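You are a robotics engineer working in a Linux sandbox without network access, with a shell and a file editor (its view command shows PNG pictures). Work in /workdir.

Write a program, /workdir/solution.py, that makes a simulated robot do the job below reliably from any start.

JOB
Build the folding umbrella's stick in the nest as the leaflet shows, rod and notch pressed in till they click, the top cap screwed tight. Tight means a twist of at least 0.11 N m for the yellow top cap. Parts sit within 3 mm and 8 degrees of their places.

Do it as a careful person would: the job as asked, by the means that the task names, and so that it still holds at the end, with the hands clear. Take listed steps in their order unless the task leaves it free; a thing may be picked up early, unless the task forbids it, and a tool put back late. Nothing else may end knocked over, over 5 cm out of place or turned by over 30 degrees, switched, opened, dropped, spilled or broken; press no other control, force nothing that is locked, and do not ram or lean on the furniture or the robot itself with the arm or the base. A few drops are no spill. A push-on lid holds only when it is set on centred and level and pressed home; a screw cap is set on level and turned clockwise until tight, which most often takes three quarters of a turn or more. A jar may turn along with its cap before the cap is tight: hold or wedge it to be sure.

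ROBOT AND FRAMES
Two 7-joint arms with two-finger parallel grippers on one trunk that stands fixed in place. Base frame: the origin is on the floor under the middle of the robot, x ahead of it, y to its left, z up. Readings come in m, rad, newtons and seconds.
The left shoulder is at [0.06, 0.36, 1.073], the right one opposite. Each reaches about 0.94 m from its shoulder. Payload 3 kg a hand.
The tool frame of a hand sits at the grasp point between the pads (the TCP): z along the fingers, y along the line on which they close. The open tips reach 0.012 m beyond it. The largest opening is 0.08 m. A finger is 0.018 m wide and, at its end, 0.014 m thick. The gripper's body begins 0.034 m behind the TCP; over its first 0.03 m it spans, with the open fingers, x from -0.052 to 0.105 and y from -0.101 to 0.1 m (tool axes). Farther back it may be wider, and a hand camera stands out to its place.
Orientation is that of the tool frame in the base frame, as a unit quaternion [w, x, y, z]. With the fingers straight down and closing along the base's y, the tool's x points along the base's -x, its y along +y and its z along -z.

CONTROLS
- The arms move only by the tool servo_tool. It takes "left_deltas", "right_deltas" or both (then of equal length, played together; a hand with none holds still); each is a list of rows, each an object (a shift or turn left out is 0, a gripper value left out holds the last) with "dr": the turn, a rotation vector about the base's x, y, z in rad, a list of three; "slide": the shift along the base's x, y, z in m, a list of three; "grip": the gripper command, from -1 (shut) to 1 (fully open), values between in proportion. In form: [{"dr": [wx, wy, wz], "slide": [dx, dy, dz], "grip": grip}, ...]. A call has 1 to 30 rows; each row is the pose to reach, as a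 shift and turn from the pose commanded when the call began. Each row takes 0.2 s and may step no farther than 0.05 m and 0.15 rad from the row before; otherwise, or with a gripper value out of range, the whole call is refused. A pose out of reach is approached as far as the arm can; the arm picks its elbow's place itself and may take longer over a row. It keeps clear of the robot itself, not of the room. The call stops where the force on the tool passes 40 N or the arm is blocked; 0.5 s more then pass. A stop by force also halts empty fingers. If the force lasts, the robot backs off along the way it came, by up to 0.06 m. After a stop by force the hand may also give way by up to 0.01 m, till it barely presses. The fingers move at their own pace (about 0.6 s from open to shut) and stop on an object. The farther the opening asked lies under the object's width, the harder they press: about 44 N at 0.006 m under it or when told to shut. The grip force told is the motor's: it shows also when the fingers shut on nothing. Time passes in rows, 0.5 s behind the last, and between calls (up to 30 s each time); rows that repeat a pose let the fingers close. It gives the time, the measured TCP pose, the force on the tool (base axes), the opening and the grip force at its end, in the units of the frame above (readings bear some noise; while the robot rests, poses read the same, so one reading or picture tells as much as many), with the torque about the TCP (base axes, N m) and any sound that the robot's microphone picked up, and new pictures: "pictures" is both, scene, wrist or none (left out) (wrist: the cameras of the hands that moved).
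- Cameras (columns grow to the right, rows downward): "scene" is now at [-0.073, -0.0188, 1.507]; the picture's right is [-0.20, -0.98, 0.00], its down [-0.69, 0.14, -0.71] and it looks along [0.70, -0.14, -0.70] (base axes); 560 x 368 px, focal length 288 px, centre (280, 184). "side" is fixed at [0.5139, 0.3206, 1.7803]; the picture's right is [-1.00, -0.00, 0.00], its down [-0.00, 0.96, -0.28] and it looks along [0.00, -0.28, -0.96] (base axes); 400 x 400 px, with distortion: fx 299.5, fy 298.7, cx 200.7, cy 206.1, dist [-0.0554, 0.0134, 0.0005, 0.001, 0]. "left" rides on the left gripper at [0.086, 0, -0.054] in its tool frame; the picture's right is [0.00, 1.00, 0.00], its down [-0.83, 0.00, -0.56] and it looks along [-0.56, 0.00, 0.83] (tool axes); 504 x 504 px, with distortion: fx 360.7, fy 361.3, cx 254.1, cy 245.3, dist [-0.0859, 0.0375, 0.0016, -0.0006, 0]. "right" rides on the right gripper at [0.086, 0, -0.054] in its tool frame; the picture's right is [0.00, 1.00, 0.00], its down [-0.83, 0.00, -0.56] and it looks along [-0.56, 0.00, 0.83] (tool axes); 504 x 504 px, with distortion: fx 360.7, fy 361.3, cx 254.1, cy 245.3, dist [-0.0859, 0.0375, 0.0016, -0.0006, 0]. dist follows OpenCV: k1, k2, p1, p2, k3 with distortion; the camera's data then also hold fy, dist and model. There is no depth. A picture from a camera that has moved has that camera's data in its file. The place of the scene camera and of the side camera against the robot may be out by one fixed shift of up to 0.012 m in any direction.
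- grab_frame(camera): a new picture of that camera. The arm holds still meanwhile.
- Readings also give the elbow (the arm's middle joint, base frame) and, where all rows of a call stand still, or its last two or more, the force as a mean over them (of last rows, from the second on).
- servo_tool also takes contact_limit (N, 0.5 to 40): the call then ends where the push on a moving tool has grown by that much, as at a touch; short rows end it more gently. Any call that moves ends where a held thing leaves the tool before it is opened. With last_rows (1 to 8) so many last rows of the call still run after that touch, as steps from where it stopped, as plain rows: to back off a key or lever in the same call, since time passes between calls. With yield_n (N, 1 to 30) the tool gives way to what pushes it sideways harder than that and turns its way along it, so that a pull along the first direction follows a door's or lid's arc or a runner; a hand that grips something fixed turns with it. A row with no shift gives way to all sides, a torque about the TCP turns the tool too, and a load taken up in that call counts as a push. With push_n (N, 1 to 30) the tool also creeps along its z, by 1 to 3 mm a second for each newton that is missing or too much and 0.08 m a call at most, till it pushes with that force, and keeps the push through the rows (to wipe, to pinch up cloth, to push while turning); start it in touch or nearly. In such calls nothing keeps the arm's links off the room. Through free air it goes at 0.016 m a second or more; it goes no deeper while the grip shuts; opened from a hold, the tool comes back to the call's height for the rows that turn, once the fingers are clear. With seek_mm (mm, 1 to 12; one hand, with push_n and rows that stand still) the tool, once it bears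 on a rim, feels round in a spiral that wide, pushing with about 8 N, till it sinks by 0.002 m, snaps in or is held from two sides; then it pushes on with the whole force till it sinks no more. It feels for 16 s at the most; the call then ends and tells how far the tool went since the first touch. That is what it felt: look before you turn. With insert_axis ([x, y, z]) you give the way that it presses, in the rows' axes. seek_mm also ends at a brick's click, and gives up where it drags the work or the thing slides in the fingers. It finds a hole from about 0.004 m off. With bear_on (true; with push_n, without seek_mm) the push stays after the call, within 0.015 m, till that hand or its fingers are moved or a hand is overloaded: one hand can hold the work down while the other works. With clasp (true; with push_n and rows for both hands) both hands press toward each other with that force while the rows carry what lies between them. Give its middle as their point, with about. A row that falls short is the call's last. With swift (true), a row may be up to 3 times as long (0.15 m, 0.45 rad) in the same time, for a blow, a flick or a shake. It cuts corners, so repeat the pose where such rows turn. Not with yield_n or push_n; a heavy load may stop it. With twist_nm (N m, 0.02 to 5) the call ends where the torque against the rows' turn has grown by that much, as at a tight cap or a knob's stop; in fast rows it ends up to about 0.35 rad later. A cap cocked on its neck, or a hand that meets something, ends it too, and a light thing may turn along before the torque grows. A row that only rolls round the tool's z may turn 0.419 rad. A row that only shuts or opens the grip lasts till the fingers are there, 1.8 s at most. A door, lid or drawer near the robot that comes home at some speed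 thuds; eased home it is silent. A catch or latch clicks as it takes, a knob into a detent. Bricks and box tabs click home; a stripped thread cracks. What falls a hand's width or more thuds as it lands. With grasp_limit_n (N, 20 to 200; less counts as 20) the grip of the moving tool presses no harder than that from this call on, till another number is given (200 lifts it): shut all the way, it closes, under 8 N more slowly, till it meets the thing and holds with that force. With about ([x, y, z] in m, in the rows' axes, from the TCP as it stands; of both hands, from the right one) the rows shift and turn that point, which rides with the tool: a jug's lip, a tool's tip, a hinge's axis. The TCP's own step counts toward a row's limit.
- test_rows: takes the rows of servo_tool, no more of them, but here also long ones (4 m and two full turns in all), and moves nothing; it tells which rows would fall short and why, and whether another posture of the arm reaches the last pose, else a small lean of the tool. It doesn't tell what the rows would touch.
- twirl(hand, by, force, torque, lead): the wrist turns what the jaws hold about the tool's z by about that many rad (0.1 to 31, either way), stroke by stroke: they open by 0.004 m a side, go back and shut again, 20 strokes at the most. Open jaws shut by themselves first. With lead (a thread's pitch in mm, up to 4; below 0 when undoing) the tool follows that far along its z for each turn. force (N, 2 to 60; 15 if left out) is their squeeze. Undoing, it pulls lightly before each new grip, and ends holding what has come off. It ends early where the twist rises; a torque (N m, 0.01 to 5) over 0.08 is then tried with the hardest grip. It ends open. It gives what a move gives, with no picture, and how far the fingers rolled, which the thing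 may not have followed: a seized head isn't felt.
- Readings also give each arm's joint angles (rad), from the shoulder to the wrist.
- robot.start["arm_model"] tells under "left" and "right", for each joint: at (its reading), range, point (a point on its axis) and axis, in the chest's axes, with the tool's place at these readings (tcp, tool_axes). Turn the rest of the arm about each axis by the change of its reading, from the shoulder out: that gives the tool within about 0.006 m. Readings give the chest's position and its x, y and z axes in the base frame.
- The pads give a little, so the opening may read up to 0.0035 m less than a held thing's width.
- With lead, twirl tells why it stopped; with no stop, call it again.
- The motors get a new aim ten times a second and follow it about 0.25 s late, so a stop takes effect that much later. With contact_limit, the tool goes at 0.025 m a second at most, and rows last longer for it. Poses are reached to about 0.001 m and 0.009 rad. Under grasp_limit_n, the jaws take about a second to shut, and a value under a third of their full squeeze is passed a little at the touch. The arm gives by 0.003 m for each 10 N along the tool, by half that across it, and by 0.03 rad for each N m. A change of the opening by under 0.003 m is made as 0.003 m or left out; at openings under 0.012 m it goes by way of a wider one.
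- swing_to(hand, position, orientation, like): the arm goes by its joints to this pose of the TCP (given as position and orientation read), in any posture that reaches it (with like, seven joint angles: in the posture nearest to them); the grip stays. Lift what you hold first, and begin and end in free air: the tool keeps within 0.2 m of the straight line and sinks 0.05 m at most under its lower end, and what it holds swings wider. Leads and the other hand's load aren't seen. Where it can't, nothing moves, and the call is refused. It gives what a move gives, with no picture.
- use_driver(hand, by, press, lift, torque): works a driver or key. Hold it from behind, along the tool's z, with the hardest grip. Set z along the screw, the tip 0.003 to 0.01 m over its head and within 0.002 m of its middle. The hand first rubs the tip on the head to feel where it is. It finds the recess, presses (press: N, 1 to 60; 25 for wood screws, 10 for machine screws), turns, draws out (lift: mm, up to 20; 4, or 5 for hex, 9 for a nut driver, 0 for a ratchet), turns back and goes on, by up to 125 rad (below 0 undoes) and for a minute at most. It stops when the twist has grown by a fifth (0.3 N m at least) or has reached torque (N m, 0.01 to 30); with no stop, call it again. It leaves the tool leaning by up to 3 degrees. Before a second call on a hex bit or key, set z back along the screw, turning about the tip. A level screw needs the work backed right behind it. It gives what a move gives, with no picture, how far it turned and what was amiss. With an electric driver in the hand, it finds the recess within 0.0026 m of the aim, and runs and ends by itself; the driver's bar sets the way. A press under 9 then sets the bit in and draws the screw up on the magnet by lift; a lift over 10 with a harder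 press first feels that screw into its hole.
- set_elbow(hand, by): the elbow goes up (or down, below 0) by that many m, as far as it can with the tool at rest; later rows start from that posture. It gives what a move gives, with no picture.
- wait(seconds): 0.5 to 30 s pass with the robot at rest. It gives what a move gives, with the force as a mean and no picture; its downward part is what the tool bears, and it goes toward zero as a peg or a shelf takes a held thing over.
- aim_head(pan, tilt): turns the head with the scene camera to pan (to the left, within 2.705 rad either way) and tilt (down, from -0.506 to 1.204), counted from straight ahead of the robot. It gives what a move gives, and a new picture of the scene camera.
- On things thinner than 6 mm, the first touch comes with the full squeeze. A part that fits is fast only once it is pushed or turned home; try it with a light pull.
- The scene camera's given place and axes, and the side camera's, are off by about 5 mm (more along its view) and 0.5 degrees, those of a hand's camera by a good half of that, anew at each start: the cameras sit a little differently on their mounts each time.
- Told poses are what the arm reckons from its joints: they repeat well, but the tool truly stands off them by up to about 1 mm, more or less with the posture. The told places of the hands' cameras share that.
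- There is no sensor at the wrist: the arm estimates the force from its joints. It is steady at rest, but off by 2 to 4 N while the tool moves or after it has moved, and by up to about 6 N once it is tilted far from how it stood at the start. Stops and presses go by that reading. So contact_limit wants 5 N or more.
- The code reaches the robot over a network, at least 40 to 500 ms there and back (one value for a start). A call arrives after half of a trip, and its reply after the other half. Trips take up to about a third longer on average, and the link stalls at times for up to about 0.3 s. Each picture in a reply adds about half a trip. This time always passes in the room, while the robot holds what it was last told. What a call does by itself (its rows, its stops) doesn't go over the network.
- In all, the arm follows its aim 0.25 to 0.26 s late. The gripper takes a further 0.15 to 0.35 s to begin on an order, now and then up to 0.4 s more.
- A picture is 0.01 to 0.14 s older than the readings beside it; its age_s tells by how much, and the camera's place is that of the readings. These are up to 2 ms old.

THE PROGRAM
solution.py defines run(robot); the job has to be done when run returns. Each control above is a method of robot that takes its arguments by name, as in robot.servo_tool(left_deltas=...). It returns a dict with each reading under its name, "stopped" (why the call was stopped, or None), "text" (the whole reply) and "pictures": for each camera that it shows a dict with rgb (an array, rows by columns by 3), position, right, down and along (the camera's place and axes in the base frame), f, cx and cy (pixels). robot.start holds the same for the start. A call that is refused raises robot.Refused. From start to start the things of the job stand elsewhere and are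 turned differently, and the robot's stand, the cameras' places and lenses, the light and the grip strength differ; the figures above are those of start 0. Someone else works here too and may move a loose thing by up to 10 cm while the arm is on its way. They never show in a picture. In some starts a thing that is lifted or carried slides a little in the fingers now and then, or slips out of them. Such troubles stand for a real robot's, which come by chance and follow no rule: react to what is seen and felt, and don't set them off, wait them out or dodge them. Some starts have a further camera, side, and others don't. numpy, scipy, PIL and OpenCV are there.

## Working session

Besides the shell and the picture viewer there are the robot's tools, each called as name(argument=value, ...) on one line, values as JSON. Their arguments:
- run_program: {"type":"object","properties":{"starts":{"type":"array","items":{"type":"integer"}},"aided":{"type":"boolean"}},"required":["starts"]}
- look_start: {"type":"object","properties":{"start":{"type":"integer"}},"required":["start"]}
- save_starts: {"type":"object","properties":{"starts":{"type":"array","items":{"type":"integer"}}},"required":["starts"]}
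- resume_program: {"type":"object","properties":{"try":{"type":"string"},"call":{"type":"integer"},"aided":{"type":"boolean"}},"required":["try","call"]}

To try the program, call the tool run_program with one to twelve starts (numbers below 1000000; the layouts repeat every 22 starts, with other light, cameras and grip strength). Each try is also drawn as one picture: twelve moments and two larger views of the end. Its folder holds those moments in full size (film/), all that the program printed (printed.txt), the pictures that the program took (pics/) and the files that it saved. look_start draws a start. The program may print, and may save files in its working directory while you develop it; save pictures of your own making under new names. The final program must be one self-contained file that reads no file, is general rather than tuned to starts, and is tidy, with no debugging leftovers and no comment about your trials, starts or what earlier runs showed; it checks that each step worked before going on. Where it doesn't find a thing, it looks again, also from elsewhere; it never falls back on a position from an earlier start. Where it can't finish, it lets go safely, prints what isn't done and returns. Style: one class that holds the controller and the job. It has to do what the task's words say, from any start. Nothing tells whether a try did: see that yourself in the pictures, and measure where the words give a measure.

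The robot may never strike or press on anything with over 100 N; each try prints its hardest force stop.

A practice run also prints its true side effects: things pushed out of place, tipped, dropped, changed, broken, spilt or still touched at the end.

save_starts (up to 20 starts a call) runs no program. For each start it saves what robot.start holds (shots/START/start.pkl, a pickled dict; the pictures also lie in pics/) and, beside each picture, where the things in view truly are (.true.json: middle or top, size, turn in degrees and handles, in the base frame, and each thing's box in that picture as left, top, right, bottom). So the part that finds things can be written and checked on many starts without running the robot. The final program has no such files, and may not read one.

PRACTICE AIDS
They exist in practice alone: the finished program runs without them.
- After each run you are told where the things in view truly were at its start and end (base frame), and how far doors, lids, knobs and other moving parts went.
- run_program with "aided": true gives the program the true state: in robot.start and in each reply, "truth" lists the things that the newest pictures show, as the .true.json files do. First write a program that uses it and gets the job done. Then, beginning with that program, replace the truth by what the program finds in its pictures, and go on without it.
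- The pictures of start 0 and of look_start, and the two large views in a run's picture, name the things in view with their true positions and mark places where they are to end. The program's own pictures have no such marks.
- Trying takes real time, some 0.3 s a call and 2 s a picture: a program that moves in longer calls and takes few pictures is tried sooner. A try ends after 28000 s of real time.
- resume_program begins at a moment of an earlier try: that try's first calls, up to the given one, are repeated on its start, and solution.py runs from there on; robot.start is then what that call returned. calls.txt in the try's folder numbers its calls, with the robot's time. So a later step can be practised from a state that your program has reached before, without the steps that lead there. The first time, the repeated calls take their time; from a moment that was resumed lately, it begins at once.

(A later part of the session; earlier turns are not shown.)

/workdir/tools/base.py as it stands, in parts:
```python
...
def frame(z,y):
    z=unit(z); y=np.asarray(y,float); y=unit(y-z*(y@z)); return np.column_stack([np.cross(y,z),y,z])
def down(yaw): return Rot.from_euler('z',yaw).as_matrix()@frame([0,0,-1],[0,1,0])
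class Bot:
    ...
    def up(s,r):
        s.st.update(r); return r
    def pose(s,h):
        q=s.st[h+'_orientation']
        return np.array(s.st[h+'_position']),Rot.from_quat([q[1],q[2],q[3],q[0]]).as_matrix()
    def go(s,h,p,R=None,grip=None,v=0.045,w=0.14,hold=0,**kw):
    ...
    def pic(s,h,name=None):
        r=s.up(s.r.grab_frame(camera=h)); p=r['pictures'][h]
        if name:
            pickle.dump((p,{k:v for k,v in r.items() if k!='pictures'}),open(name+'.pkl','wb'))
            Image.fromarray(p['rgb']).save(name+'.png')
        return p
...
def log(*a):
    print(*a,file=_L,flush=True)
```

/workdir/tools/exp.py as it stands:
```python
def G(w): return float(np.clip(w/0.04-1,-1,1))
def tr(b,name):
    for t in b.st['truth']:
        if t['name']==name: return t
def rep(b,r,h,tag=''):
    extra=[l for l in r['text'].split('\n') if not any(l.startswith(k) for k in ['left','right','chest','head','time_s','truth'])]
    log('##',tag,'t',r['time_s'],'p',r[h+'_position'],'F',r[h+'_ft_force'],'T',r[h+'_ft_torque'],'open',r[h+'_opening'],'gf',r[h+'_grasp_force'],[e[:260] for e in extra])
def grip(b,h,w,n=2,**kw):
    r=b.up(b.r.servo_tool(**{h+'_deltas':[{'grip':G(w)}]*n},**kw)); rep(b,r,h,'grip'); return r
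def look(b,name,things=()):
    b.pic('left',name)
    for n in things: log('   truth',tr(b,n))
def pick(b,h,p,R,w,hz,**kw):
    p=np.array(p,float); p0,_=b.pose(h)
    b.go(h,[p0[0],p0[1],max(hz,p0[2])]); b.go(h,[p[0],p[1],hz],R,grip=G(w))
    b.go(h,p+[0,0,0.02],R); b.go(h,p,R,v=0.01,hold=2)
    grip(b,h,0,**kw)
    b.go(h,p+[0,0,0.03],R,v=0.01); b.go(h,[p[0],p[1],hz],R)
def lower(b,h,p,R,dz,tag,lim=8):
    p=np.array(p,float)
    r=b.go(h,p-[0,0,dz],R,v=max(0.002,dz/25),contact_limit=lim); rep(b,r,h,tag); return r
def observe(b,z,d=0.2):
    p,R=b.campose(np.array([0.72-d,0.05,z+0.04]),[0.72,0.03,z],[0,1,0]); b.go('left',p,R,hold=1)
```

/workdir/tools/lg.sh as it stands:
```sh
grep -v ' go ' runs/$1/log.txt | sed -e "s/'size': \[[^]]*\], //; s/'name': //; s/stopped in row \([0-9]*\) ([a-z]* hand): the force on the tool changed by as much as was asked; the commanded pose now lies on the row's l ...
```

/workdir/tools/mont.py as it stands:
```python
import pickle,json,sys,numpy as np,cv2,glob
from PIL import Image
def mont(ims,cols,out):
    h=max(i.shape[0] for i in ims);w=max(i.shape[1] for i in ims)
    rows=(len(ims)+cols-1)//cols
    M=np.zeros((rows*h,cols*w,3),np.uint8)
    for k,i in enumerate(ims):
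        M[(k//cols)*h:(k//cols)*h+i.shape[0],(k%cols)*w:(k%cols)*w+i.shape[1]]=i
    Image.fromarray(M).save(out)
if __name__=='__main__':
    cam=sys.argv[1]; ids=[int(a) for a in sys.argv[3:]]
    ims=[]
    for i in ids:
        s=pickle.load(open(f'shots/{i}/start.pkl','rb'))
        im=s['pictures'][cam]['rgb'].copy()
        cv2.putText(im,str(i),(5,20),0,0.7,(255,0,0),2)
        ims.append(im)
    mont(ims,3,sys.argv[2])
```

```bash
cd /workdir; sh tools/lg.sh 008_start0; tail -1 runs/008_start0/calls.txt; python3 -c "
import sys; sys.path.insert(0,'tools')
from mont import *
L=lambda n:np.array(Image.open(f'runs/008_start0/{n}.png').rotate(180))
mont([L(n) for n in ['u0','u0o','n0','n0o','n3','n3o']],3,'v/a.png')
"
```

```text
## grip t 114.1 p [0.6922, -0.2777, 0.7679] F [0.4, -2.0, -0.2] T [0.17, 0.14, 0.0] open 0.03 gf 44.0 ['stops so far: 1, the hardest at 50 N']
   truth {'black tube', 'centre': [0.719, 0.031, 0.846], 'yaw': -94.0, 'tilt': 0, 'foot_top_z': [0.791, 0.901]}
   truth {'blue runner', 'centre': [0.722, 0.024, 0.925], 'yaw': -106.0, 'tilt': 2, 'foot_top_z': [0.906, 0.944]}
## runner t 122.9 p [0.7224, 0.0255, 0.944] F [-0.3, -1.5, 2.7] T [0.07, 0.02, 0.15] open 0.0295 gf 44.0 ['stops so far: 2, the hardest at 50 N', "stopped in row 6 (right hand): the force on the tool changed by as much as was asked (hand on the other arm); the commanded pose now lies on the row's line, as far along as the tool got"]
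   truth {'black tube', 'centre': [0.719, 0.031, 0.846], 'yaw': -94.0, 'tilt': 0, 'foot_top_z': [0.791, 0.901]}
   truth {'blue runner', 'centre': [0.722, 0.026, 0.919], 'yaw': -106.0, 'tilt': 2, 'foot_top_z': [0.9, 0.937]}
## grip t 125.1 p [0.7225, 0.0247, 0.9441] F [0.0, -1.2, 0.9] T [0.09, 0.1, 0.11] open 0.0495 gf 0.1 ['heard: thud', 'stops so far: 2, the hardest at 50 N']
   truth {'black tube', 'centre': [0.719, 0.031, 0.846], 'yaw': -94.0, 'tilt': 0, 'foot_top_z': [0.791, 0.901]}
   truth {'blue runner', 'centre': [0.884, -0.046, 0.734], 'yaw': 10.0, 'tilt': 79, 'foot_top_z': [0.71, 0.757]}
## grip t 135.1 p [0.7286, -0.353, 0.7403] F [0.5, -1.3, 0.8] T [0.14, 0.11, 0.17] open 0.0295 gf 44.5 ['stops so far: 2, the hardest at 50 N']
   truth {'black tube', 'centre': [0.719, 0.031, 0.846], 'yaw': -94.0, 'tilt': 0, 'foot_top_z': [0.791, 0.901]}
   truth {'grey notch', 'centre': [0.721, 0.03, 0.924], 'yaw': -58.0, 'tilt': 1, 'foot_top_z': [0.908, 0.939]}
## notch t 144.1 p [0.7207, 0.0301, 0.9228] F [1.4, -2.2, -1.3] T [0.06, 0.23, 0.02] open 0.0295 gf 43.8 ['stops so far: 2, the hardest at 50 N', "stopped in row 5 (right hand): the force on the tool changed by as much as was asked (hand on the other arm); the commanded pose now lies on the row's line, as far along as the tool got"]
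   truth {'black tube', 'centre': [0.719, 0.031, 0.846], 'yaw': -94.0, 'tilt': 0, 'foot_top_z': [0.791, 0.901]}
   truth {'grey notch', 'centre': [0.72, 0.031, 0.917], 'yaw': -58.0, 'tilt': 1, 'foot_top_z': [0.902, 0.933]}
## notch press t 146.6 p [0.7213, 0.03, 0.9121] F [-0.9, -3.4, 7.2] T [0.24, 0.1, 0.12] open 0.0295 gf 43.7 ['stops so far: 2, the hardest at 50 N']
   truth {'black tube', 'centre': [0.72, 0.03, 0.846], 'yaw': -94.0, 'tilt': 1, 'foot_top_z': [0.79, 0.901]}
   truth {'grey notch', 'centre': [0.721, 0.03, 0.907], 'yaw': -58.0, 'tilt': 1, 'foot_top_z': [0.892, 0.922]}
   truth {'yellow handle', 'centre': [0.719, 0.03, 0.761], 'yaw': 70.0, 'tilt': 0, 'foot_top_z': [0.738, 0.784]}
   truth {'thin inner rod', 'centre': [0.72, 0.03, 0.822], 'yaw': -96.0, 'tilt': 0, 'foot_top_z': [0.762, 0.882]}
## grip t 148.6 p [0.7213, 0.0298, 0.9123] F [1.0, -2.5, 0.1] T [0.24, 0.06, 0.06] open 0.0505 gf 0.0 ['stops so far: 2, the hardest at 50 N']
   truth {'black tube', 'centre': [0.719, 0.031, 0.846], 'yaw': -94.0, 'tilt': 0, 'foot_top_z': [0.791, 0.901]}
   truth {'grey notch', 'centre': [0.72, 0.031, 0.907], 'yaw': -58.0, 'tilt': 0, 'foot_top_z': [0.892, 0.922]}
   truth {'yellow handle', 'centre': [0.719, 0.03, 0.761], 'yaw': 70.0, 'tilt': 0, 'foot_top_z': [0.738, 0.784]}
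   truth {'thin inner rod', 'centre': [0.719, 0.03, 0.822], 'yaw': -96.0, 'tilt': 0, 'foot_top_z': [0.762, 0.882]}
115 150.0 s grab_frame
```

View /workdir/v/a.png

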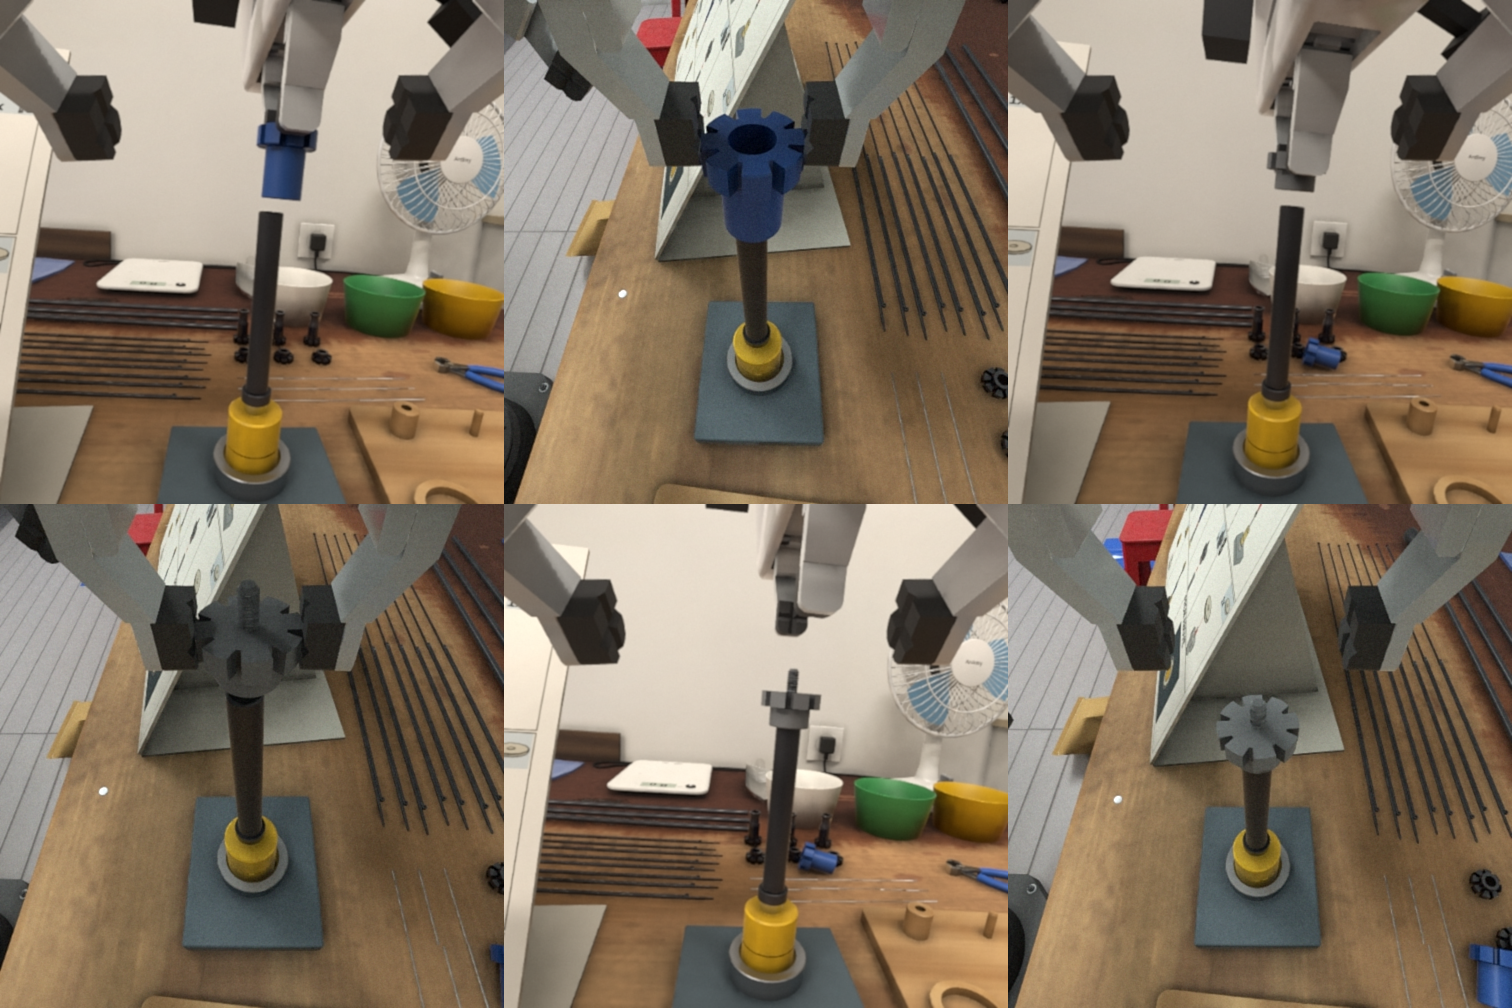

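```bash
cd /workdir; cat tools/base.py tools/exp.py > solution.py; cat >> solution.py <<'E'
def run(robot):
    b=Bot(robot); h='right'; R=down(np.pi/2); N=np.array([0.720,0.03,0])
    observe(b,0.86,0.26)
    ALL=['black tube','blue runner']
    pick(b,h,[0.692,-0.278,0.768],R,0.05,0.96)
    b.go(h,N+[0,0,0.96],R); b.go(h,N+[0,0,0.943],R,hold=2)
    look(b,'u0',ALL); b.pic(h,'u0o')
    lower(b,h,N+[0,0,0.943],R,0.071,'runner')
    look(b,'u1',ALL)
    grip(b,h,0.05)
    b.go(h,N+[0,0,0.96],R)
    look(b,'u2',ALL); b.pic(h,'u2o')
    ALL=['black tube','grey notch']
    pick(b,h,[0.729,-0.353,0.7405],R,0.05,0.96)
    b.go(h,N+[0,0,0.96],R); b.go(h,N+[0,0,0.927],R,hold=2)
    look(b,'n0',ALL); b.pic(h,'n0o')
    lower(b,h,N+[0,0,0.927],R,0.025,'notch')
    look(b,'n1',ALL)
    p,_=b.pose(h)
    lower(b,h,p,R,0.02,'notch press',30)
    look(b,'n2',ALL+['yellow handle','thin inner rod'])
    grip(b,h,0.05)
    b.go(h,N+[0,0,0.96],R)
    look(b,'n3',ALL+['yellow handle','thin inner rod']); b.pic(h,'n3o')
    ALL=['white rosette','grey notch']
    pick(b,h,[0.677,-0.209,0.7535],R,0.055,0.96)
    b.go(h,N+[0,0,0.96],R); b.go(h,N+[0,0,0.938],R,hold=2)
    look(b,'w0',ALL); b.pic(h,'w0o')
    lower(b,h,N+[0,0,0.938],R,0.025,'rosette')
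    look(b,'w1',ALL)
    grip(b,h,0.055)
    b.go(h,N+[0,0,0.96],R)
    look(b,'w2',ALL); b.pic(h,'w2o')
    ALL=['white rosette','grey notch','yellow top cap','black tube','silver tube','yellow handle']
    pick(b,h,[0.563,-0.159,0.7345],R,0.045,0.96)
    b.go(h,N+[0,0,0.96],R); b.go(h,N+[0,0,0.942],R,hold=2)
    look(b,'c0',ALL); b.pic(h,'c0o')
    lower(b,h,N+[0,0,0.942],R,0.02,'cap')
    look(b,'c1',ALL)
E
```

```text
(no output)
```

resume_program(try="007_start0", call=78, aided=true)

```text
start 0: the program ran to its end; ended at 192 s after 67 calls; force stops 0; side effects: stick cap is still touched; picture: runs/009_start0/film.png
truly, at the start (base frame, m): yellow handle middle [0.574, -0.312, 0.743], turned 70.0 degrees; silver tube middle [0.76, -0.156, 0.784], turned -95.0 degrees; black tube middle [0.754, -0.215, 0.787], turned -95.0 degrees; blue runner middle [0.692, -0.278, 0.75], turned -107.0 degrees; white rosette middle [0.677, -0.209, 0.744], turned -95.0 degrees; thin inner rod middle [0.765, -0.096, 0.792], turned -95.0 degrees; grey notch middle [0.729, -0.353, 0.735], turned -63.0 degrees; yellow top cap middle [0.563, -0.159, 0.728], turned 45.0 degrees; handle nest middle [0.72, 0.03, 0.736], turned -90.0 degrees; stick leaflet middle [0.689, 0.355, 0.853], turned -84.0 degrees; stick parts board middle [0.717, -0.182, 0.737], turned -95.0 degrees; stretcher middle [0.828, 0.189, 0.721], turned to 0.0 degrees (shut 0.0, open 165.0)
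truly, at the end (base frame, m): yellow handle middle [0.72, 0.03, 0.761], turned 72.0 degrees; silver tube middle [0.72, 0.03, 0.836], turned -94.0 degrees; black tube middle [0.72, 0.03, 0.846], turned -94.0 degrees; blue runner middle [0.719, 0.03, 0.816], turned -112.0 degrees; white rosette middle [0.721, 0.03, 0.911], turned -95.0 degrees; grey notch middle [0.721, 0.03, 0.906], turned -63.0 degrees; yellow top cap middle [0.721, 0.031, 0.925], turned 45.0 degrees; handle nest middle [0.72, 0.03, 0.736], turned -90.0 degrees; spare end of the long tie wire middle [0.825, 0.021, 0.72], turned to 0.0 degrees (shut -130.0, open 130.0); spare end of the long tie wire middle [0.825, 0.004, 0.72], turned to 0.0 degrees (shut -130.0, open 130.0); spare end of the long tie wire middle [0.826, -0.014, 0.72], turned 91.0 degrees; long tie wire middle [0.826, -0.035, 0.72], turned to 0.0 degrees (shut -130.0, open 130.0); spare end of the long tie wire middle [0.845, 0.021, 0.72], turned to 0.0 degrees (shut -130.0, open 130.0); spare end of the long tie wire middle [0.845, 0.004, 0.72], turned to 0.0 degrees (shut -130.0, open 130.0); spare end of the long tie wire middle [0.846, -0.014, 0.72], turned 91.0 degrees; long tie wire middle [0.826, -0.051, 0.72], turned to 0.0 degrees (shut -130.0, open 130.0)
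truly, parts that move: stretcher turns from 0 (shut) to 165 (open) degrees: 0 at the start, 0 to 0 on the way, 0 at the end; spare end of the long tie wire turns from -130 (shut) to 130 (open) degrees: 0 at the start, 0 to 0 on the way, 0 at the end; spare end of the long tie wire turns from -130 (shut) to 130 (open) degrees: 0 at the start, 0 to 0 on the way, 0 at the end; spare end of the long tie wire turns from -130 (shut) to 130 (open) degrees: 0 at the start, 0 to 0 on the way, 0 at the end; spare end of the long tie wire turns from -130 (shut) to 130 (open) degrees: 0 at the start, 0 to 0 on the way, 0 at the end; spare end of the long tie wire turns from -130 (shut) to 130 (open) degrees: 0 at the start, 0 to 0 on the way, 0 at the end; handle of the blue end nippers turns from 0 (shut) to 15 (open) degrees: 15 at the start, 15 to 15 on the way, 15 at the end; long tie wire turns from -130 (shut) to 130 (open) degrees: 0 at the start, 0 to 0 on the way, 0 at the end
```

```bash
cd /workdir; sh tools/lg.sh 009_start0; tail -1 runs/009_start0/calls.txt; python3 -c "
import sys; sys.path.insert(0,'tools')
from mont import *
L=lambda n:cv2.resize(np.array(Image.open(f'runs/009_start0/{n}.png').rotate(180))[50:300,170:330],None,fx=2,fy=2,interpolation=cv2.INTER_CUBIC)
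mont([L(n) for n in ['u1','n3','w0o','w2','w2o','c0','c0o','c1']],4,'v/a.png')
"
```

```text
## grip t 113.9 p [0.6918, -0.2788, 0.7681] F [1.1, -3.0, -1.4] T [0.21, 0.17, 0.22] open 0.03 gf 44.0 []
   truth {'black tube', 'centre': [0.719, 0.031, 0.846], 'yaw': -94.0, 'tilt': 0, 'foot_top_z': [0.791, 0.901]}
   truth {'blue runner', 'centre': [0.719, 0.031, 0.925], 'yaw': -106.0, 'tilt': 0, 'foot_top_z': [0.907, 0.943]}
## runner t 126.2 p [0.7206, 0.0303, 0.8716] F [-1.3, -2.4, 1.3] T [-0.02, -0.18, 0.06] open 0.0297 gf 43.4 []
   truth {'black tube', 'centre': [0.72, 0.031, 0.846], 'yaw': -93.0, 'tilt': 1, 'foot_top_z': [0.791, 0.901]}
   truth {'blue runner', 'centre': [0.72, 0.031, 0.851], 'yaw': -108.0, 'tilt': 0, 'foot_top_z': [0.833, 0.869]}
## grip t 127.9 p [0.7207, 0.0303, 0.8719] F [-1.1, -2.4, 1.4] T [-0.04, -0.15, 0.07] open 0.0498 gf 0.0 []
   truth {'black tube', 'centre': [0.719, 0.031, 0.846], 'yaw': -93.0, 'tilt': 0, 'foot_top_z': [0.791, 0.901]}
   truth {'blue runner', 'centre': [0.72, 0.03, 0.816], 'yaw': -112.0, 'tilt': 0, 'foot_top_z': [0.798, 0.834]}
## grip t 137.9 p [0.7286, -0.3535, 0.7408] F [0.5, -1.5, -1.4] T [-0.08, 0.2, 0.03] open 0.0295 gf 43.6 []
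   truth {'black tube', 'centre': [0.719, 0.031, 0.846], 'yaw': -93.0, 'tilt': 0, 'foot_top_z': [0.791, 0.901]}
   truth {'grey notch', 'centre': [0.72, 0.03, 0.922], 'yaw': -63.0, 'tilt': 0, 'foot_top_z': [0.907, 0.937]}
## notch t 147.9 p [0.7203, 0.0304, 0.9125] F [-0.2, -1.1, 1.5] T [-0.05, -0.03, -0.01] open 0.0295 gf 44.0 ["CONTACT row 12"]
   truth {'black tube', 'centre': [0.72, 0.03, 0.846], 'yaw': -93.0, 'tilt': 0, 'foot_top_z': [0.79, 0.901]}
   truth {'grey notch', 'centre': [0.72, 0.03, 0.907], 'yaw': -63.0, 'tilt': 0, 'foot_top_z': [0.892, 0.922]}
## notch press t 151.1 p [0.721, 0.0318, 0.9101] F [-0.3, -1.4, 28.6] T [0.06, 0.42, -0.01] open 0.0295 gf 43.9 ['heard: snap']
   truth {'black tube', 'centre': [0.72, 0.031, 0.845], 'yaw': -93.0, 'tilt': 1, 'foot_top_z': [0.79, 0.9]}
   truth {'grey notch', 'centre': [0.721, 0.031, 0.905], 'yaw': -62.0, 'tilt': 0, 'foot_top_z': [0.89, 0.92]}
   truth {'yellow handle', 'centre': [0.72, 0.03, 0.761], 'yaw': 70.0, 'tilt': 0, 'foot_top_z': [0.738, 0.784]}
   truth None
## grip t 154.2 p [0.722, 0.031, 0.9111] F [0.4, -0.3, 0.4] T [0.04, 0.28, -0.01] open 0.0505 gf 0.1 []
   truth {'black tube', 'centre': [0.721, 0.03, 0.846], 'yaw': -93.0, 'tilt': 0, 'foot_top_z': [0.791, 0.901]}
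   truth {'grey notch', 'centre': [0.722, 0.03, 0.906], 'yaw': -62.0, 'tilt': 0, 'foot_top_z': [0.891, 0.921]}
   truth {'yellow handle', 'centre': [0.721, 0.03, 0.761], 'yaw': 72.0, 'tilt': 0, 'foot_top_z': [0.738, 0.784]}
   truth None
## grip t 163.7 p [0.6767, -0.2096, 0.7535] F [-0.2, -0.2, -0.9] T [-0.08, 0.03, 0.2] open 0.0367 gf 43.7 []
   truth {'white rosette', 'centre': [0.72, 0.031, 0.928], 'yaw': -95.0, 'tilt': 1, 'foot_top_z': [0.926, 0.93]}
   truth {'grey notch', 'centre': [0.722, 0.03, 0.906], 'yaw': -62.0, 'tilt': 0, 'foot_top_z': [0.891, 0.921]}
## rosette t 172.3 p [0.7205, 0.0311, 0.9317] F [-0.5, -0.5, -1.0] T [-0.25, 0.15, 0.06] open 0.0367 gf 44.0 ["CONTACT row 8"]
   truth {'white rosette', 'centre': [0.72, 0.032, 0.922], 'yaw': -95.0, 'tilt': 1, 'foot_top_z': [0.92, 0.924]}
   truth {'grey notch', 'centre': [0.721, 0.031, 0.906], 'yaw': -63.0, 'tilt': 0, 'foot_top_z': [0.891, 0.921]}
## grip t 174.2 p [0.7202, 0.0301, 0.9321] F [0.0, -0.7, 0.0] T [-0.18, 0.17, 0.06] open 0.0548 gf 0.0 []
   truth {'white rosette', 'centre': [0.722, 0.03, 0.911], 'yaw': -95.0, 'tilt': 0, 'foot_top_z': [0.909, 0.913]}
   truth {'grey notch', 'centre': [0.721, 0.03, 0.906], 'yaw': -63.0, 'tilt': 0, 'foot_top_z': [0.891, 0.921]}
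## grip t 183.0 p [0.5631, -0.1601, 0.7347] F [-0.8, -1.8, 1.4] T [-0.02, 0.07, 0.0] open 0.024 gf 44.4 []
   truth {'white rosette', 'centre': [0.722, 0.03, 0.911], 'yaw': -95.0, 'tilt': 0, 'foot_top_z': [0.909, 0.913]}
   truth {'grey notch', 'centre': [0.721, 0.03, 0.906], 'yaw': -63.0, 'tilt': 0, 'foot_top_z': [0.891, 0.921]}
   truth {'yellow top cap', 'centre': [0.72, 0.032, 0.935], 'yaw': 45.0, 'tilt': 0, 'foot_top_z': [0.926, 0.943]}
   truth {'black tube', 'centre': [0.721, 0.03, 0.846], 'yaw': -94.0, 'tilt': 0, 'foot_top_z': [0.791, 0.901]}
   truth {'silver tube', 'centre': [0.721, 0.03, 0.836], 'yaw': -94.0, 'tilt': 0, 'foot_top_z': [0.784, 0.888]}
   truth {'yellow handle', 'centre': [0.721, 0.03, 0.761], 'yaw': 72.0, 'tilt': 0, 'foot_top_z': [0.738, 0.784]}
## cap t 192.0 p [0.7208, 0.03, 0.9316] F [0.8, -1.8, -0.2] T [-0.05, 0.26, -0.02] open 0.024 gf 43.8 ["CONTACT row 10"]
   truth {'white rosette', 'centre': [0.721, 0.03, 0.911], 'yaw': -95.0, 'tilt': 1, 'foot_top_z': [0.909, 0.913]}
   truth {'grey notch', 'centre': [0.721, 0.03, 0.906], 'yaw': -63.0, 'tilt': 1, 'foot_top_z': [0.891, 0.921]}
   truth {'yellow top cap', 'centre': [0.721, 0.031, 0.925], 'yaw': 45.0, 'tilt': 1, 'foot_top_z': [0.917, 0.934]}
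   truth {'black tube', 'centre': [0.72, 0.03, 0.846], 'yaw': -94.0, 'tilt': 1, 'foot_top_z': [0.791, 0.901]}
   truth {'silver tube', 'centre': [0.72, 0.03, 0.836], 'yaw': -94.0, 'tilt': 0, 'foot_top_z': [0.784, 0.888]}
   truth {'yellow handle', 'centre': [0.72, 0.03, 0.761], 'yaw': 72.0, 'tilt': 0, 'foot_top_z': [0.738, 0.784]}
145 192.1 s grab_frame
```

View /workdir/v/a.png

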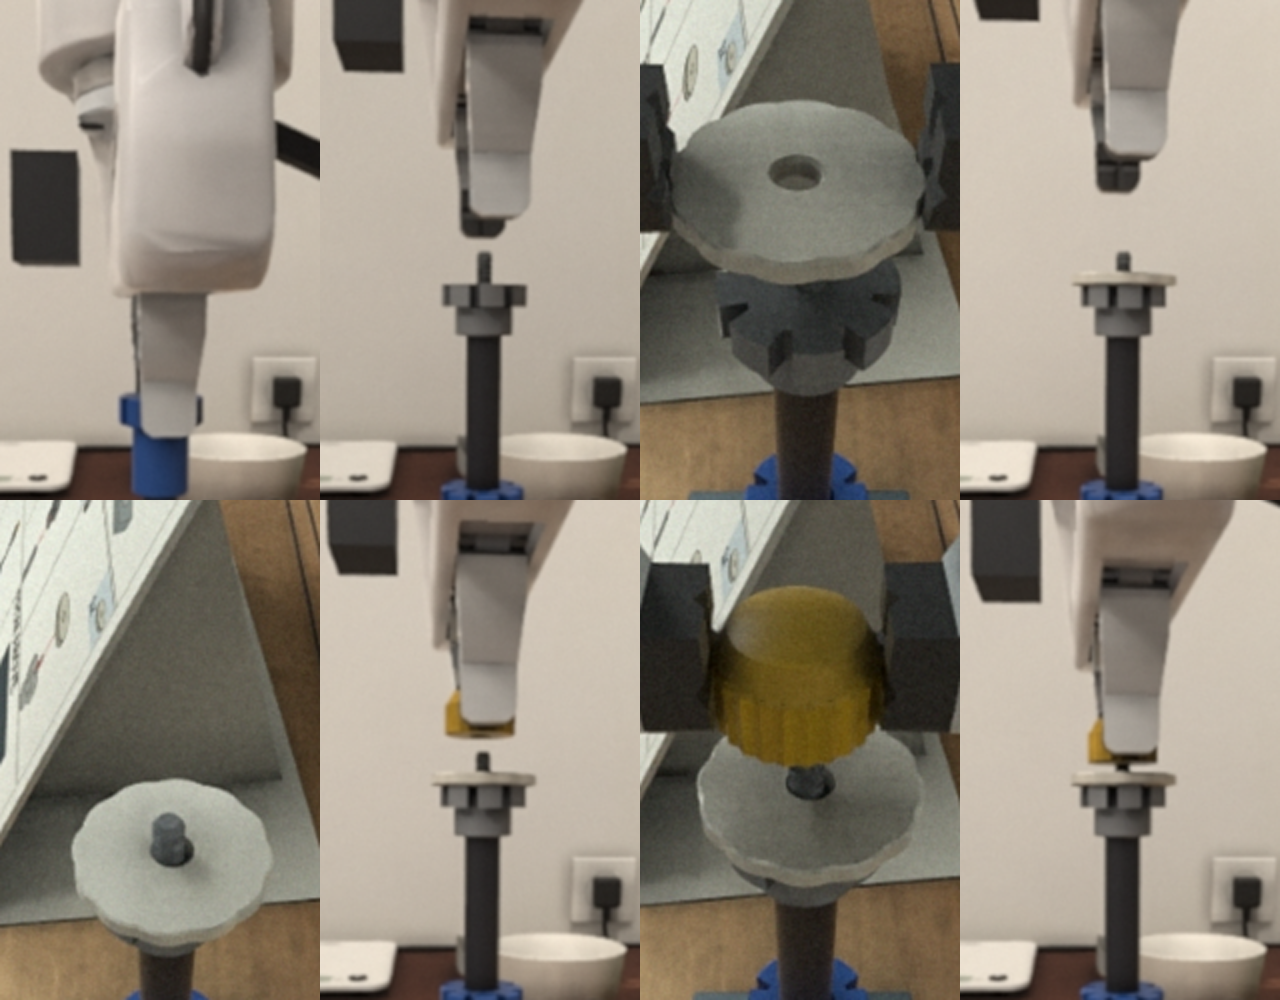

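```bash
cd /workdir; cat tools/base.py tools/exp.py > solution.py; cat >> solution.py <<'E'
def short(b):
    log('    ',' | '.join('%s z%s yaw %s t%s'%(t['name'].split()[-1],t['foot_top_z'][0],t['yaw'],t['tilt']) for t in b.st['truth'] if t['name'] in ['white rosette','grey notch','yellow top cap','black tube','silver tube','yellow handle']))
def run(robot):
    b=Bot(robot); h='right'
    for k in range(8):
        r=b.up(robot.twirl(hand=h,by=2.0,force=15,torque=0.14,lead=1.0)); rep(b,r,h,'twirl'); log(r['right_joint angles'])
        if k==0: log(r['text'])
        b.pic('left',f't{k}'); short(b)
E
```

```text
(no output)
```

resume_program(try="009_start0", call=145, aided=true)

```text
start 0: the program ran to its end; ended at 347 s after 16 calls; force stops 1, the hardest at 42 N; side effects: none; picture: runs/010_start0/film.png
truly, at the start (base frame, m): yellow handle middle [0.574, -0.312, 0.743], turned 70.0 degrees; silver tube middle [0.76, -0.156, 0.784], turned -95.0 degrees; black tube middle [0.754, -0.215, 0.787], turned -95.0 degrees; blue runner middle [0.692, -0.278, 0.75], turned -107.0 degrees; white rosette middle [0.677, -0.209, 0.744], turned -95.0 degrees; thin inner rod middle [0.765, -0.096, 0.792], turned -95.0 degrees; grey notch middle [0.729, -0.353, 0.735], turned -63.0 degrees; yellow top cap middle [0.563, -0.159, 0.728], turned 45.0 degrees; handle nest middle [0.72, 0.03, 0.736], turned -90.0 degrees; stick leaflet middle [0.689, 0.355, 0.853], turned -84.0 degrees; stick parts board middle [0.717, -0.182, 0.737], turned -95.0 degrees; stretcher middle [0.828, 0.189, 0.721], turned to 0.0 degrees (shut 0.0, open 165.0)
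truly, at the end (base frame, m): yellow handle middle [0.721, 0.03, 0.761], turned 63.0 degrees; silver tube middle [0.721, 0.03, 0.836], turned 169.0 degrees; black tube middle [0.721, 0.03, 0.846], turned 95.0 degrees; blue runner middle [0.721, 0.03, 0.816], turned 95.0 degrees; white rosette middle [0.721, 0.03, 0.911], turned 113.0 degrees; grey notch middle [0.721, 0.03, 0.906], turned 128.0 degrees; yellow top cap middle [0.562, -0.159, 0.728], turned 45.0 degrees; handle nest middle [0.72, 0.03, 0.736], turned -90.0 degrees; spare end of the long tie wire middle [0.825, 0.021, 0.72], turned to 0.0 degrees (shut -130.0, open 130.0); spare end of the long tie wire middle [0.845, 0.021, 0.72], turned to 0.0 degrees (shut -130.0, open 130.0); single notch middle [0.905, 0.02, 0.726], turned -90.0 degrees; single notch middle [0.905, -0.025, 0.726], turned -75.0 degrees; stretcher middle [0.828, 0.189, 0.721], turned to 0.0 degrees (shut 0.0, open 165.0); stretcher middle [0.846, 0.185, 0.721], turned to 0.0 degrees (shut 0.0, open 165.0); stretcher middle [0.862, 0.181, 0.721], turned to 0.0 degrees (shut 0.0, open 165.0); single notch middle [0.905, -0.07, 0.726], turned -60.0 degrees
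truly, parts that move: stretcher turns from 0 (shut) to 165 (open) degrees: 0 at the start, 0 to 0 on the way, 0 at the end; spare end of the long tie wire turns from -130 (shut) to 130 (open) degrees: 0 at the start, 0 to 0 on the way, 0 at the end; spare end of the long tie wire turns from -130 (shut) to 130 (open) degrees: 0 at the start, 0 to 0 on the way, 0 at the end; spare end of the long tie wire turns from -130 (shut) to 130 (open) degrees: 0 at the start, 0 to 0 on the way, 0 at the end; spare end of the long tie wire turns from -130 (shut) to 130 (open) degrees: 0 at the start, 0 to 0 on the way, 0 at the end; long tie wire turns from -130 (shut) to 130 (open) degrees: 0 at the start, 0 to 0 on the way, 0 at the end; handle of the blue end nippers turns from 0 (shut) to 15 (open) degrees: 15 at the start, 15 to 15 on the way, 15 at the end; long tie wire turns from -130 (shut) to 130 (open) degrees: -0 at the start, -0 to -0 on the way, -0 at the end
```

```bash
cd /workdir; sh tools/lg.sh 010_start0 600 | grep -v '^left_\|^chest\|^head'
```

```text
## twirl t 204.7 p [0.7207, 0.03, 0.9268] F [0.8, -1.2, -0.6] T [-0.09, 0.23, 0.08] open 0.0115 gf 0.0 ['stops so far: 1, the hardest at 42 N', 'fingers rolled: 2.007', 'strokes: 2']
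[0.237, 0.918, 0.487, 1.129, -0.428, 1.175, 1.141]
time_s: 204.7
right_position: [0.7207, 0.03, 0.9268]
right_orientation: [0.008, 0.211, 0.977, 0.001]
right_ft_force: [0.8, -1.2, -0.6]
right_mean force: [0.85, -1.79, 0.35]
right_ft_torque: [-0.09, 0.23, 0.08]
right_opening: 0.0115
right_grasp_force: 0.0
right_joint angles: [0.237, 0.918, 0.487, 1.129, -0.428, 1.175, 1.141]
right_elbow: [0.3381, -0.253, 1.207]
stops so far: 1, the hardest at 42 N
fingers rolled: 2.007
strokes: 2
     handle z0.738 yaw 70.0 t0 | tube z0.784 yaw -161.0 t0 | tube z0.791 yaw 155.0 t0 | rosette z0.909 yaw 152.0 t0 | notch z0.891 yaw -172.0 t0 | cap z0.72 yaw 45.0 t0
## twirl t 226.9 p [0.7211, 0.0305, 0.9267] F [0.1, 0.7, 1.1] T [-0.21, 0.15, 0.12] open 0.0115 gf 0.0 ['stops so far: 1, the hardest at 42 N', 'fingers rolled: 2.007', 'strokes: 3']
[0.286, 0.908, 0.407, 1.117, -0.356, 1.173, 1.002]
     handle z0.738 yaw 69.0 t0 | tube z0.784 yaw 145.0 t0 | tube z0.791 yaw 45.0 t0 | rosette z0.909 yaw 45.0 t0 | notch z0.891 yaw 78.0 t0 | cap z0.72 yaw 45.0 t0
## twirl t 248.2 p [0.7219, 0.0312, 0.9262] F [-0.4, -1.4, 0.3] T [-0.1, 0.14, 0.04] open 0.0115 gf 0.1 ['stops so far: 1, the hardest at 42 N', 'fingers rolled: 2.007', 'strokes: 3']
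[0.325, 0.901, 0.346, 1.114, -0.311, 1.168, 0.862]
     handle z0.738 yaw 69.0 t0 | tube z0.784 yaw 111.0 t0 | tube z0.791 yaw -70.0 t0 | rosette z0.909 yaw -66.0 t0 | notch z0.891 yaw -36.0 t0 | cap z0.72 yaw 45.0 t0
## twirl t 262.6 p [0.7217, 0.0316, 0.9267] F [0.0, -0.9, -0.4] T [-0.06, 0.01, -0.05] open 0.0115 gf 0.0 ['stops so far: 1, the hardest at 42 N', 'fingers rolled: 2.007', 'strokes: 2']
[0.469, 0.883, 0.112, 1.098, -0.112, 1.169, 1.719]
     handle z0.738 yaw 68.0 t0 | tube z0.784 yaw 51.0 t0 | tube z0.791 yaw 179.0 t0 | rosette z0.909 yaw -175.0 t0 | notch z0.891 yaw -148.0 t0 | cap z0.72 yaw 45.0 t0
## twirl t 284.1 p [0.7216, 0.0326, 0.9266] F [-0.2, -1.8, 1.7] T [0.07, 0.2, -0.07] open 0.0118 gf 0.1 ['stops so far: 1, the hardest at 42 N', 'fingers rolled: 2.007', 'strokes: 2']
[0.489, 0.887, 0.082, 1.091, -0.086, 1.173, 1.607]
     handle z0.738 yaw 66.0 t0 | tube z0.784 yaw 2.0 t0 | tube z0.791 yaw 68.0 t0 | rosette z0.909 yaw 78.0 t0 | notch z0.891 yaw 101.0 t0 | cap z0.72 yaw 45.0 t0
## twirl t 304.8 p [0.7215, 0.0309, 0.9273] F [1.2, -1.9, -0.2] T [0.0, 0.26, -0.06] open 0.0118 gf 0.1 ['stops so far: 1, the hardest at 42 N', 'fingers rolled: 2.007', 'strokes: 2']
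[0.499, 0.885, 0.061, 1.089, -0.068, 1.178, 1.489]
     handle z0.738 yaw 65.0 t0 | tube z0.784 yaw -74.0 t0 | tube z0.791 yaw -40.0 t0 | rosette z0.909 yaw -23.0 t0 | notch z0.891 yaw -7.0 t0 | cap z0.72 yaw 45.0 t0
## twirl t 326.1 p [0.721, 0.0313, 0.9279] F [0.1, -3.4, -0.4] T [0.14, 0.25, -0.11] open 0.0115 gf 0.1 ['stops so far: 1, the hardest at 42 N', 'fingers rolled: 2.007', 'strokes: 2']
[0.51, 0.887, 0.047, 1.084, -0.056, 1.185, 1.379]
     handle z0.738 yaw 63.0 t0 | tube z0.784 yaw -139.0 t0 | tube z0.791 yaw -152.0 t0 | rosette z0.909 yaw -134.0 t0 | notch z0.891 yaw -119.0 t0 | cap z0.72 yaw 45.0 t0
## twirl t 347.2 p [0.7208, 0.0314, 0.9277] F [0.3, -0.7, 1.9] T [-0.17, 0.28, 0.04] open 0.0115 gf 0.0 ['stops so far: 1, the hardest at 42 N', 'fingers rolled: 2.007', 'strokes: 3']
[0.511, 0.88, 0.044, 1.096, -0.051, 1.175, 1.265]
     handle z0.738 yaw 63.0 t0 | tube z0.784 yaw 169.0 t0 | tube z0.791 yaw 95.0 t0 | rosette z0.909 yaw 113.0 t0 | notch z0.891 yaw 128.0 t0 | cap z0.72 yaw 45.0 t0
```

```bash
cd /workdir
cat tools/base.py tools/exp.py > solution.py; cat >> solution.py <<'E'
def short(b):
    log('    ',' | '.join('%s z%s yaw %s t%s'%(t['name'].split()[-1],t['foot_top_z'][0],t['yaw'],t['tilt']) for t in b.st['truth'] if t['name'] in ['white rosette','grey notch','yellow top cap','black tube','silver tube','yellow handle']))
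def align(b,h,a,t,R):
    for k in range(2):
        b.pic('left')
        d=np.array(tr(b,t)['centre'])-tr(b,a)['centre']; d[2]=0
        p,_=b.pose(h)
        if np.abs(d).max()>0.0005: b.go(h,p+d*0.8,R,hold=2)
    return b.pose(h)[0]
def run(robot):
    b=Bot(robot); h='right'; R=down(np.pi/2); N=np.array([0.720,0.03,0])
    observe(b,0.86,0.26)
    pick(b,h,[0.692,-0.278,0.768],R,0.05,0.96)
    b.go(h,N+[0,0,0.96],R); b.go(h,N+[0,0,0.943],R,hold=2)
    lower(b,h,align(b,h,'blue runner','black tube',R),R,0.071,'runner')
    grip(b,h,0.05)
    b.go(h,N+[0,0,0.96],R)
    pick(b,h,[0.729,-0.353,0.7405],R,0.05,0.96)
    b.go(h,N+[0,0,0.96],R); b.go(h,N+[0,0,0.927],R,hold=2)
    lower(b,h,align(b,h,'grey notch','black tube',R),R,0.025,'notch')
    for k in range(12):
        r=b.up(robot.servo_tool(right_deltas=[{'slide':[0,0,-0.001]}]*3)); rep(b,r,h,'press')
        if 'snap' in r['text'] or r['right_ft_force'][2]>30: break
    grip(b,h,0.05)
    b.go(h,N+[0,0,0.96],R)
    pick(b,h,[0.677,-0.209,0.7535],R,0.055,0.96)
    b.go(h,N+[0,0,0.96],R); b.go(h,N+[0,0,0.938],R,hold=2)
    lower(b,h,align(b,h,'white rosette','grey notch',R),R,0.025,'rosette')
    grip(b,h,0.055)
    b.go(h,N+[0,0,0.96],R)
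    pick(b,h,[0.563,-0.159,0.7345],R,0.045,0.96)
    b.go(h,N+[0,0,0.96],R); b.go(h,N+[0,0,0.942],R,hold=2)
    lower(b,h,align(b,h,'yellow top cap','grey notch',R),R,0.02,'cap')
    b.pic('left','c1'); short(b)
    c=np.array(tr(b,'black tube')['centre']); c[2]=0.865
    a=np.radians(15); z=np.array([np.cos(a),0,-np.sin(a)]); RL=frame(z,[0,1,0])
    b.go('left',c-0.15*z,RL,grip=G(0.04),hold=1); b.go('left',c-0.003*z,RL,v=0.02,hold=2)
    grip(b,'left',0)
    b.pic('scene','s'); b.pic('right','r'); short(b)
    for k in range(10):
        r=b.up(robot.twirl(hand=h,by=1.5,force=15,torque=0.14,lead=1.0)); rep(b,r,h,'twirl'); log(r['right_joint angles'],r['left_ft_torque'],r['left_ft_force'])
        b.pic('right',f't{k}'); short(b)
        if r['stopped'] or r['fingers rolled']<1.4: break
E
```

```text
(no output)
```

resume_program(try="007_start0", call=78, aided=true)

```text
start 0: the program ran to its end; ended at 374 s after 93 calls; force stops 0; side effects: stick outer is still touched; picture: runs/011_start0/film.png
truly, at the start (base frame, m): yellow handle middle [0.574, -0.312, 0.743], turned 70.0 degrees; silver tube middle [0.76, -0.156, 0.784], turned -95.0 degrees; black tube middle [0.754, -0.215, 0.787], turned -95.0 degrees; blue runner middle [0.692, -0.278, 0.75], turned -107.0 degrees; white rosette middle [0.677, -0.209, 0.744], turned -95.0 degrees; thin inner rod middle [0.765, -0.096, 0.792], turned -95.0 degrees; grey notch middle [0.729, -0.353, 0.735], turned -63.0 degrees; yellow top cap middle [0.563, -0.159, 0.728], turned 45.0 degrees; handle nest middle [0.72, 0.03, 0.736], turned -90.0 degrees; stick leaflet middle [0.689, 0.355, 0.853], turned -84.0 degrees; stick parts board middle [0.717, -0.182, 0.737], turned -95.0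 degrees; stretcher middle [0.828, 0.189, 0.721], turned to 0.0 degrees (shut 0.0, open 165.0)
truly, at the end (base frame, m): yellow handle middle [0.72, 0.03, 0.761], turned 70.0 degrees; silver tube middle [0.72, 0.031, 0.836], turned -95.0 degrees; black tube middle [0.72, 0.03, 0.846], turned -93.0 degrees; blue runner middle [0.72, 0.031, 0.816], turned -93.0 degrees; white rosette middle [0.66, -0.165, 0.734], turned 143.0 degrees; grey notch middle [0.72, 0.03, 0.906], turned -59.0 degrees; yellow top cap middle [0.72, 0.03, 0.923], turned -94.0 degrees; handle nest middle [0.72, 0.03, 0.736], turned -90.0 degrees; spare end of the long tie wire middle [0.825, 0.021, 0.72], turned to 0.0 degrees (shut -130.0, open 130.0); spare end of the long tie wire middle [0.865, 0.021, 0.72], turned to 0.0 degrees (shut -130.0, open 130.0); single notch middle [0.905, 0.02, 0.726], turned -90.0 degrees; single notch middle [0.905, -0.025, 0.726], turned -75.0 degrees; stretcher middle [0.828, 0.189, 0.721], turned to 0.0 degrees (shut 0.0, open 165.0); stretcher middle [0.846, 0.185, 0.721], turned to 0.0 degrees (shut 0.0, open 165.0); stick parts board middle [0.717, -0.182, 0.737], turned -95.0 degrees; stretcher middle [0.862, 0.181, 0.721], turned to 0.0 degrees (shut 0.0, open 165.0)
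truly, parts that move: stretcher turns from 0 (shut) to 165 (open) degrees: 0 at the start, 0 to 0 on the way, 0 at the end; spare end of the long tie wire turns from -130 (shut) to 130 (open) degrees: 0 at the start, 0 to 0 on the way, 0 at the end; spare end of the long tie wire turns from -130 (shut) to 130 (open) degrees: 0 at the start, 0 to 0 on the way, 0 at the end; spare end of the long tie wire turns from -130 (shut) to 130 (open) degrees: 0 at the start, 0 to 0 on the way, 0 at the end; spare end of the long tie wire turns from -130 (shut) to 130 (open) degrees: 0 at the start, 0 to 0 on the way, 0 at the end; spare end of the long tie wire turns from -130 (shut) to 130 (open) degrees: 0 at the start, 0 to 0 on the way, 0 at the end; handle of the blue end nippers turns from 0 (shut) to 15 (open) degrees: 15 at the start, 15 to 15 on the way, 15 at the end; long tie wire turns from -130 (shut) to 130 (open) degrees: 0 at the start, 0 to 0 on the way, 0 at the end
```

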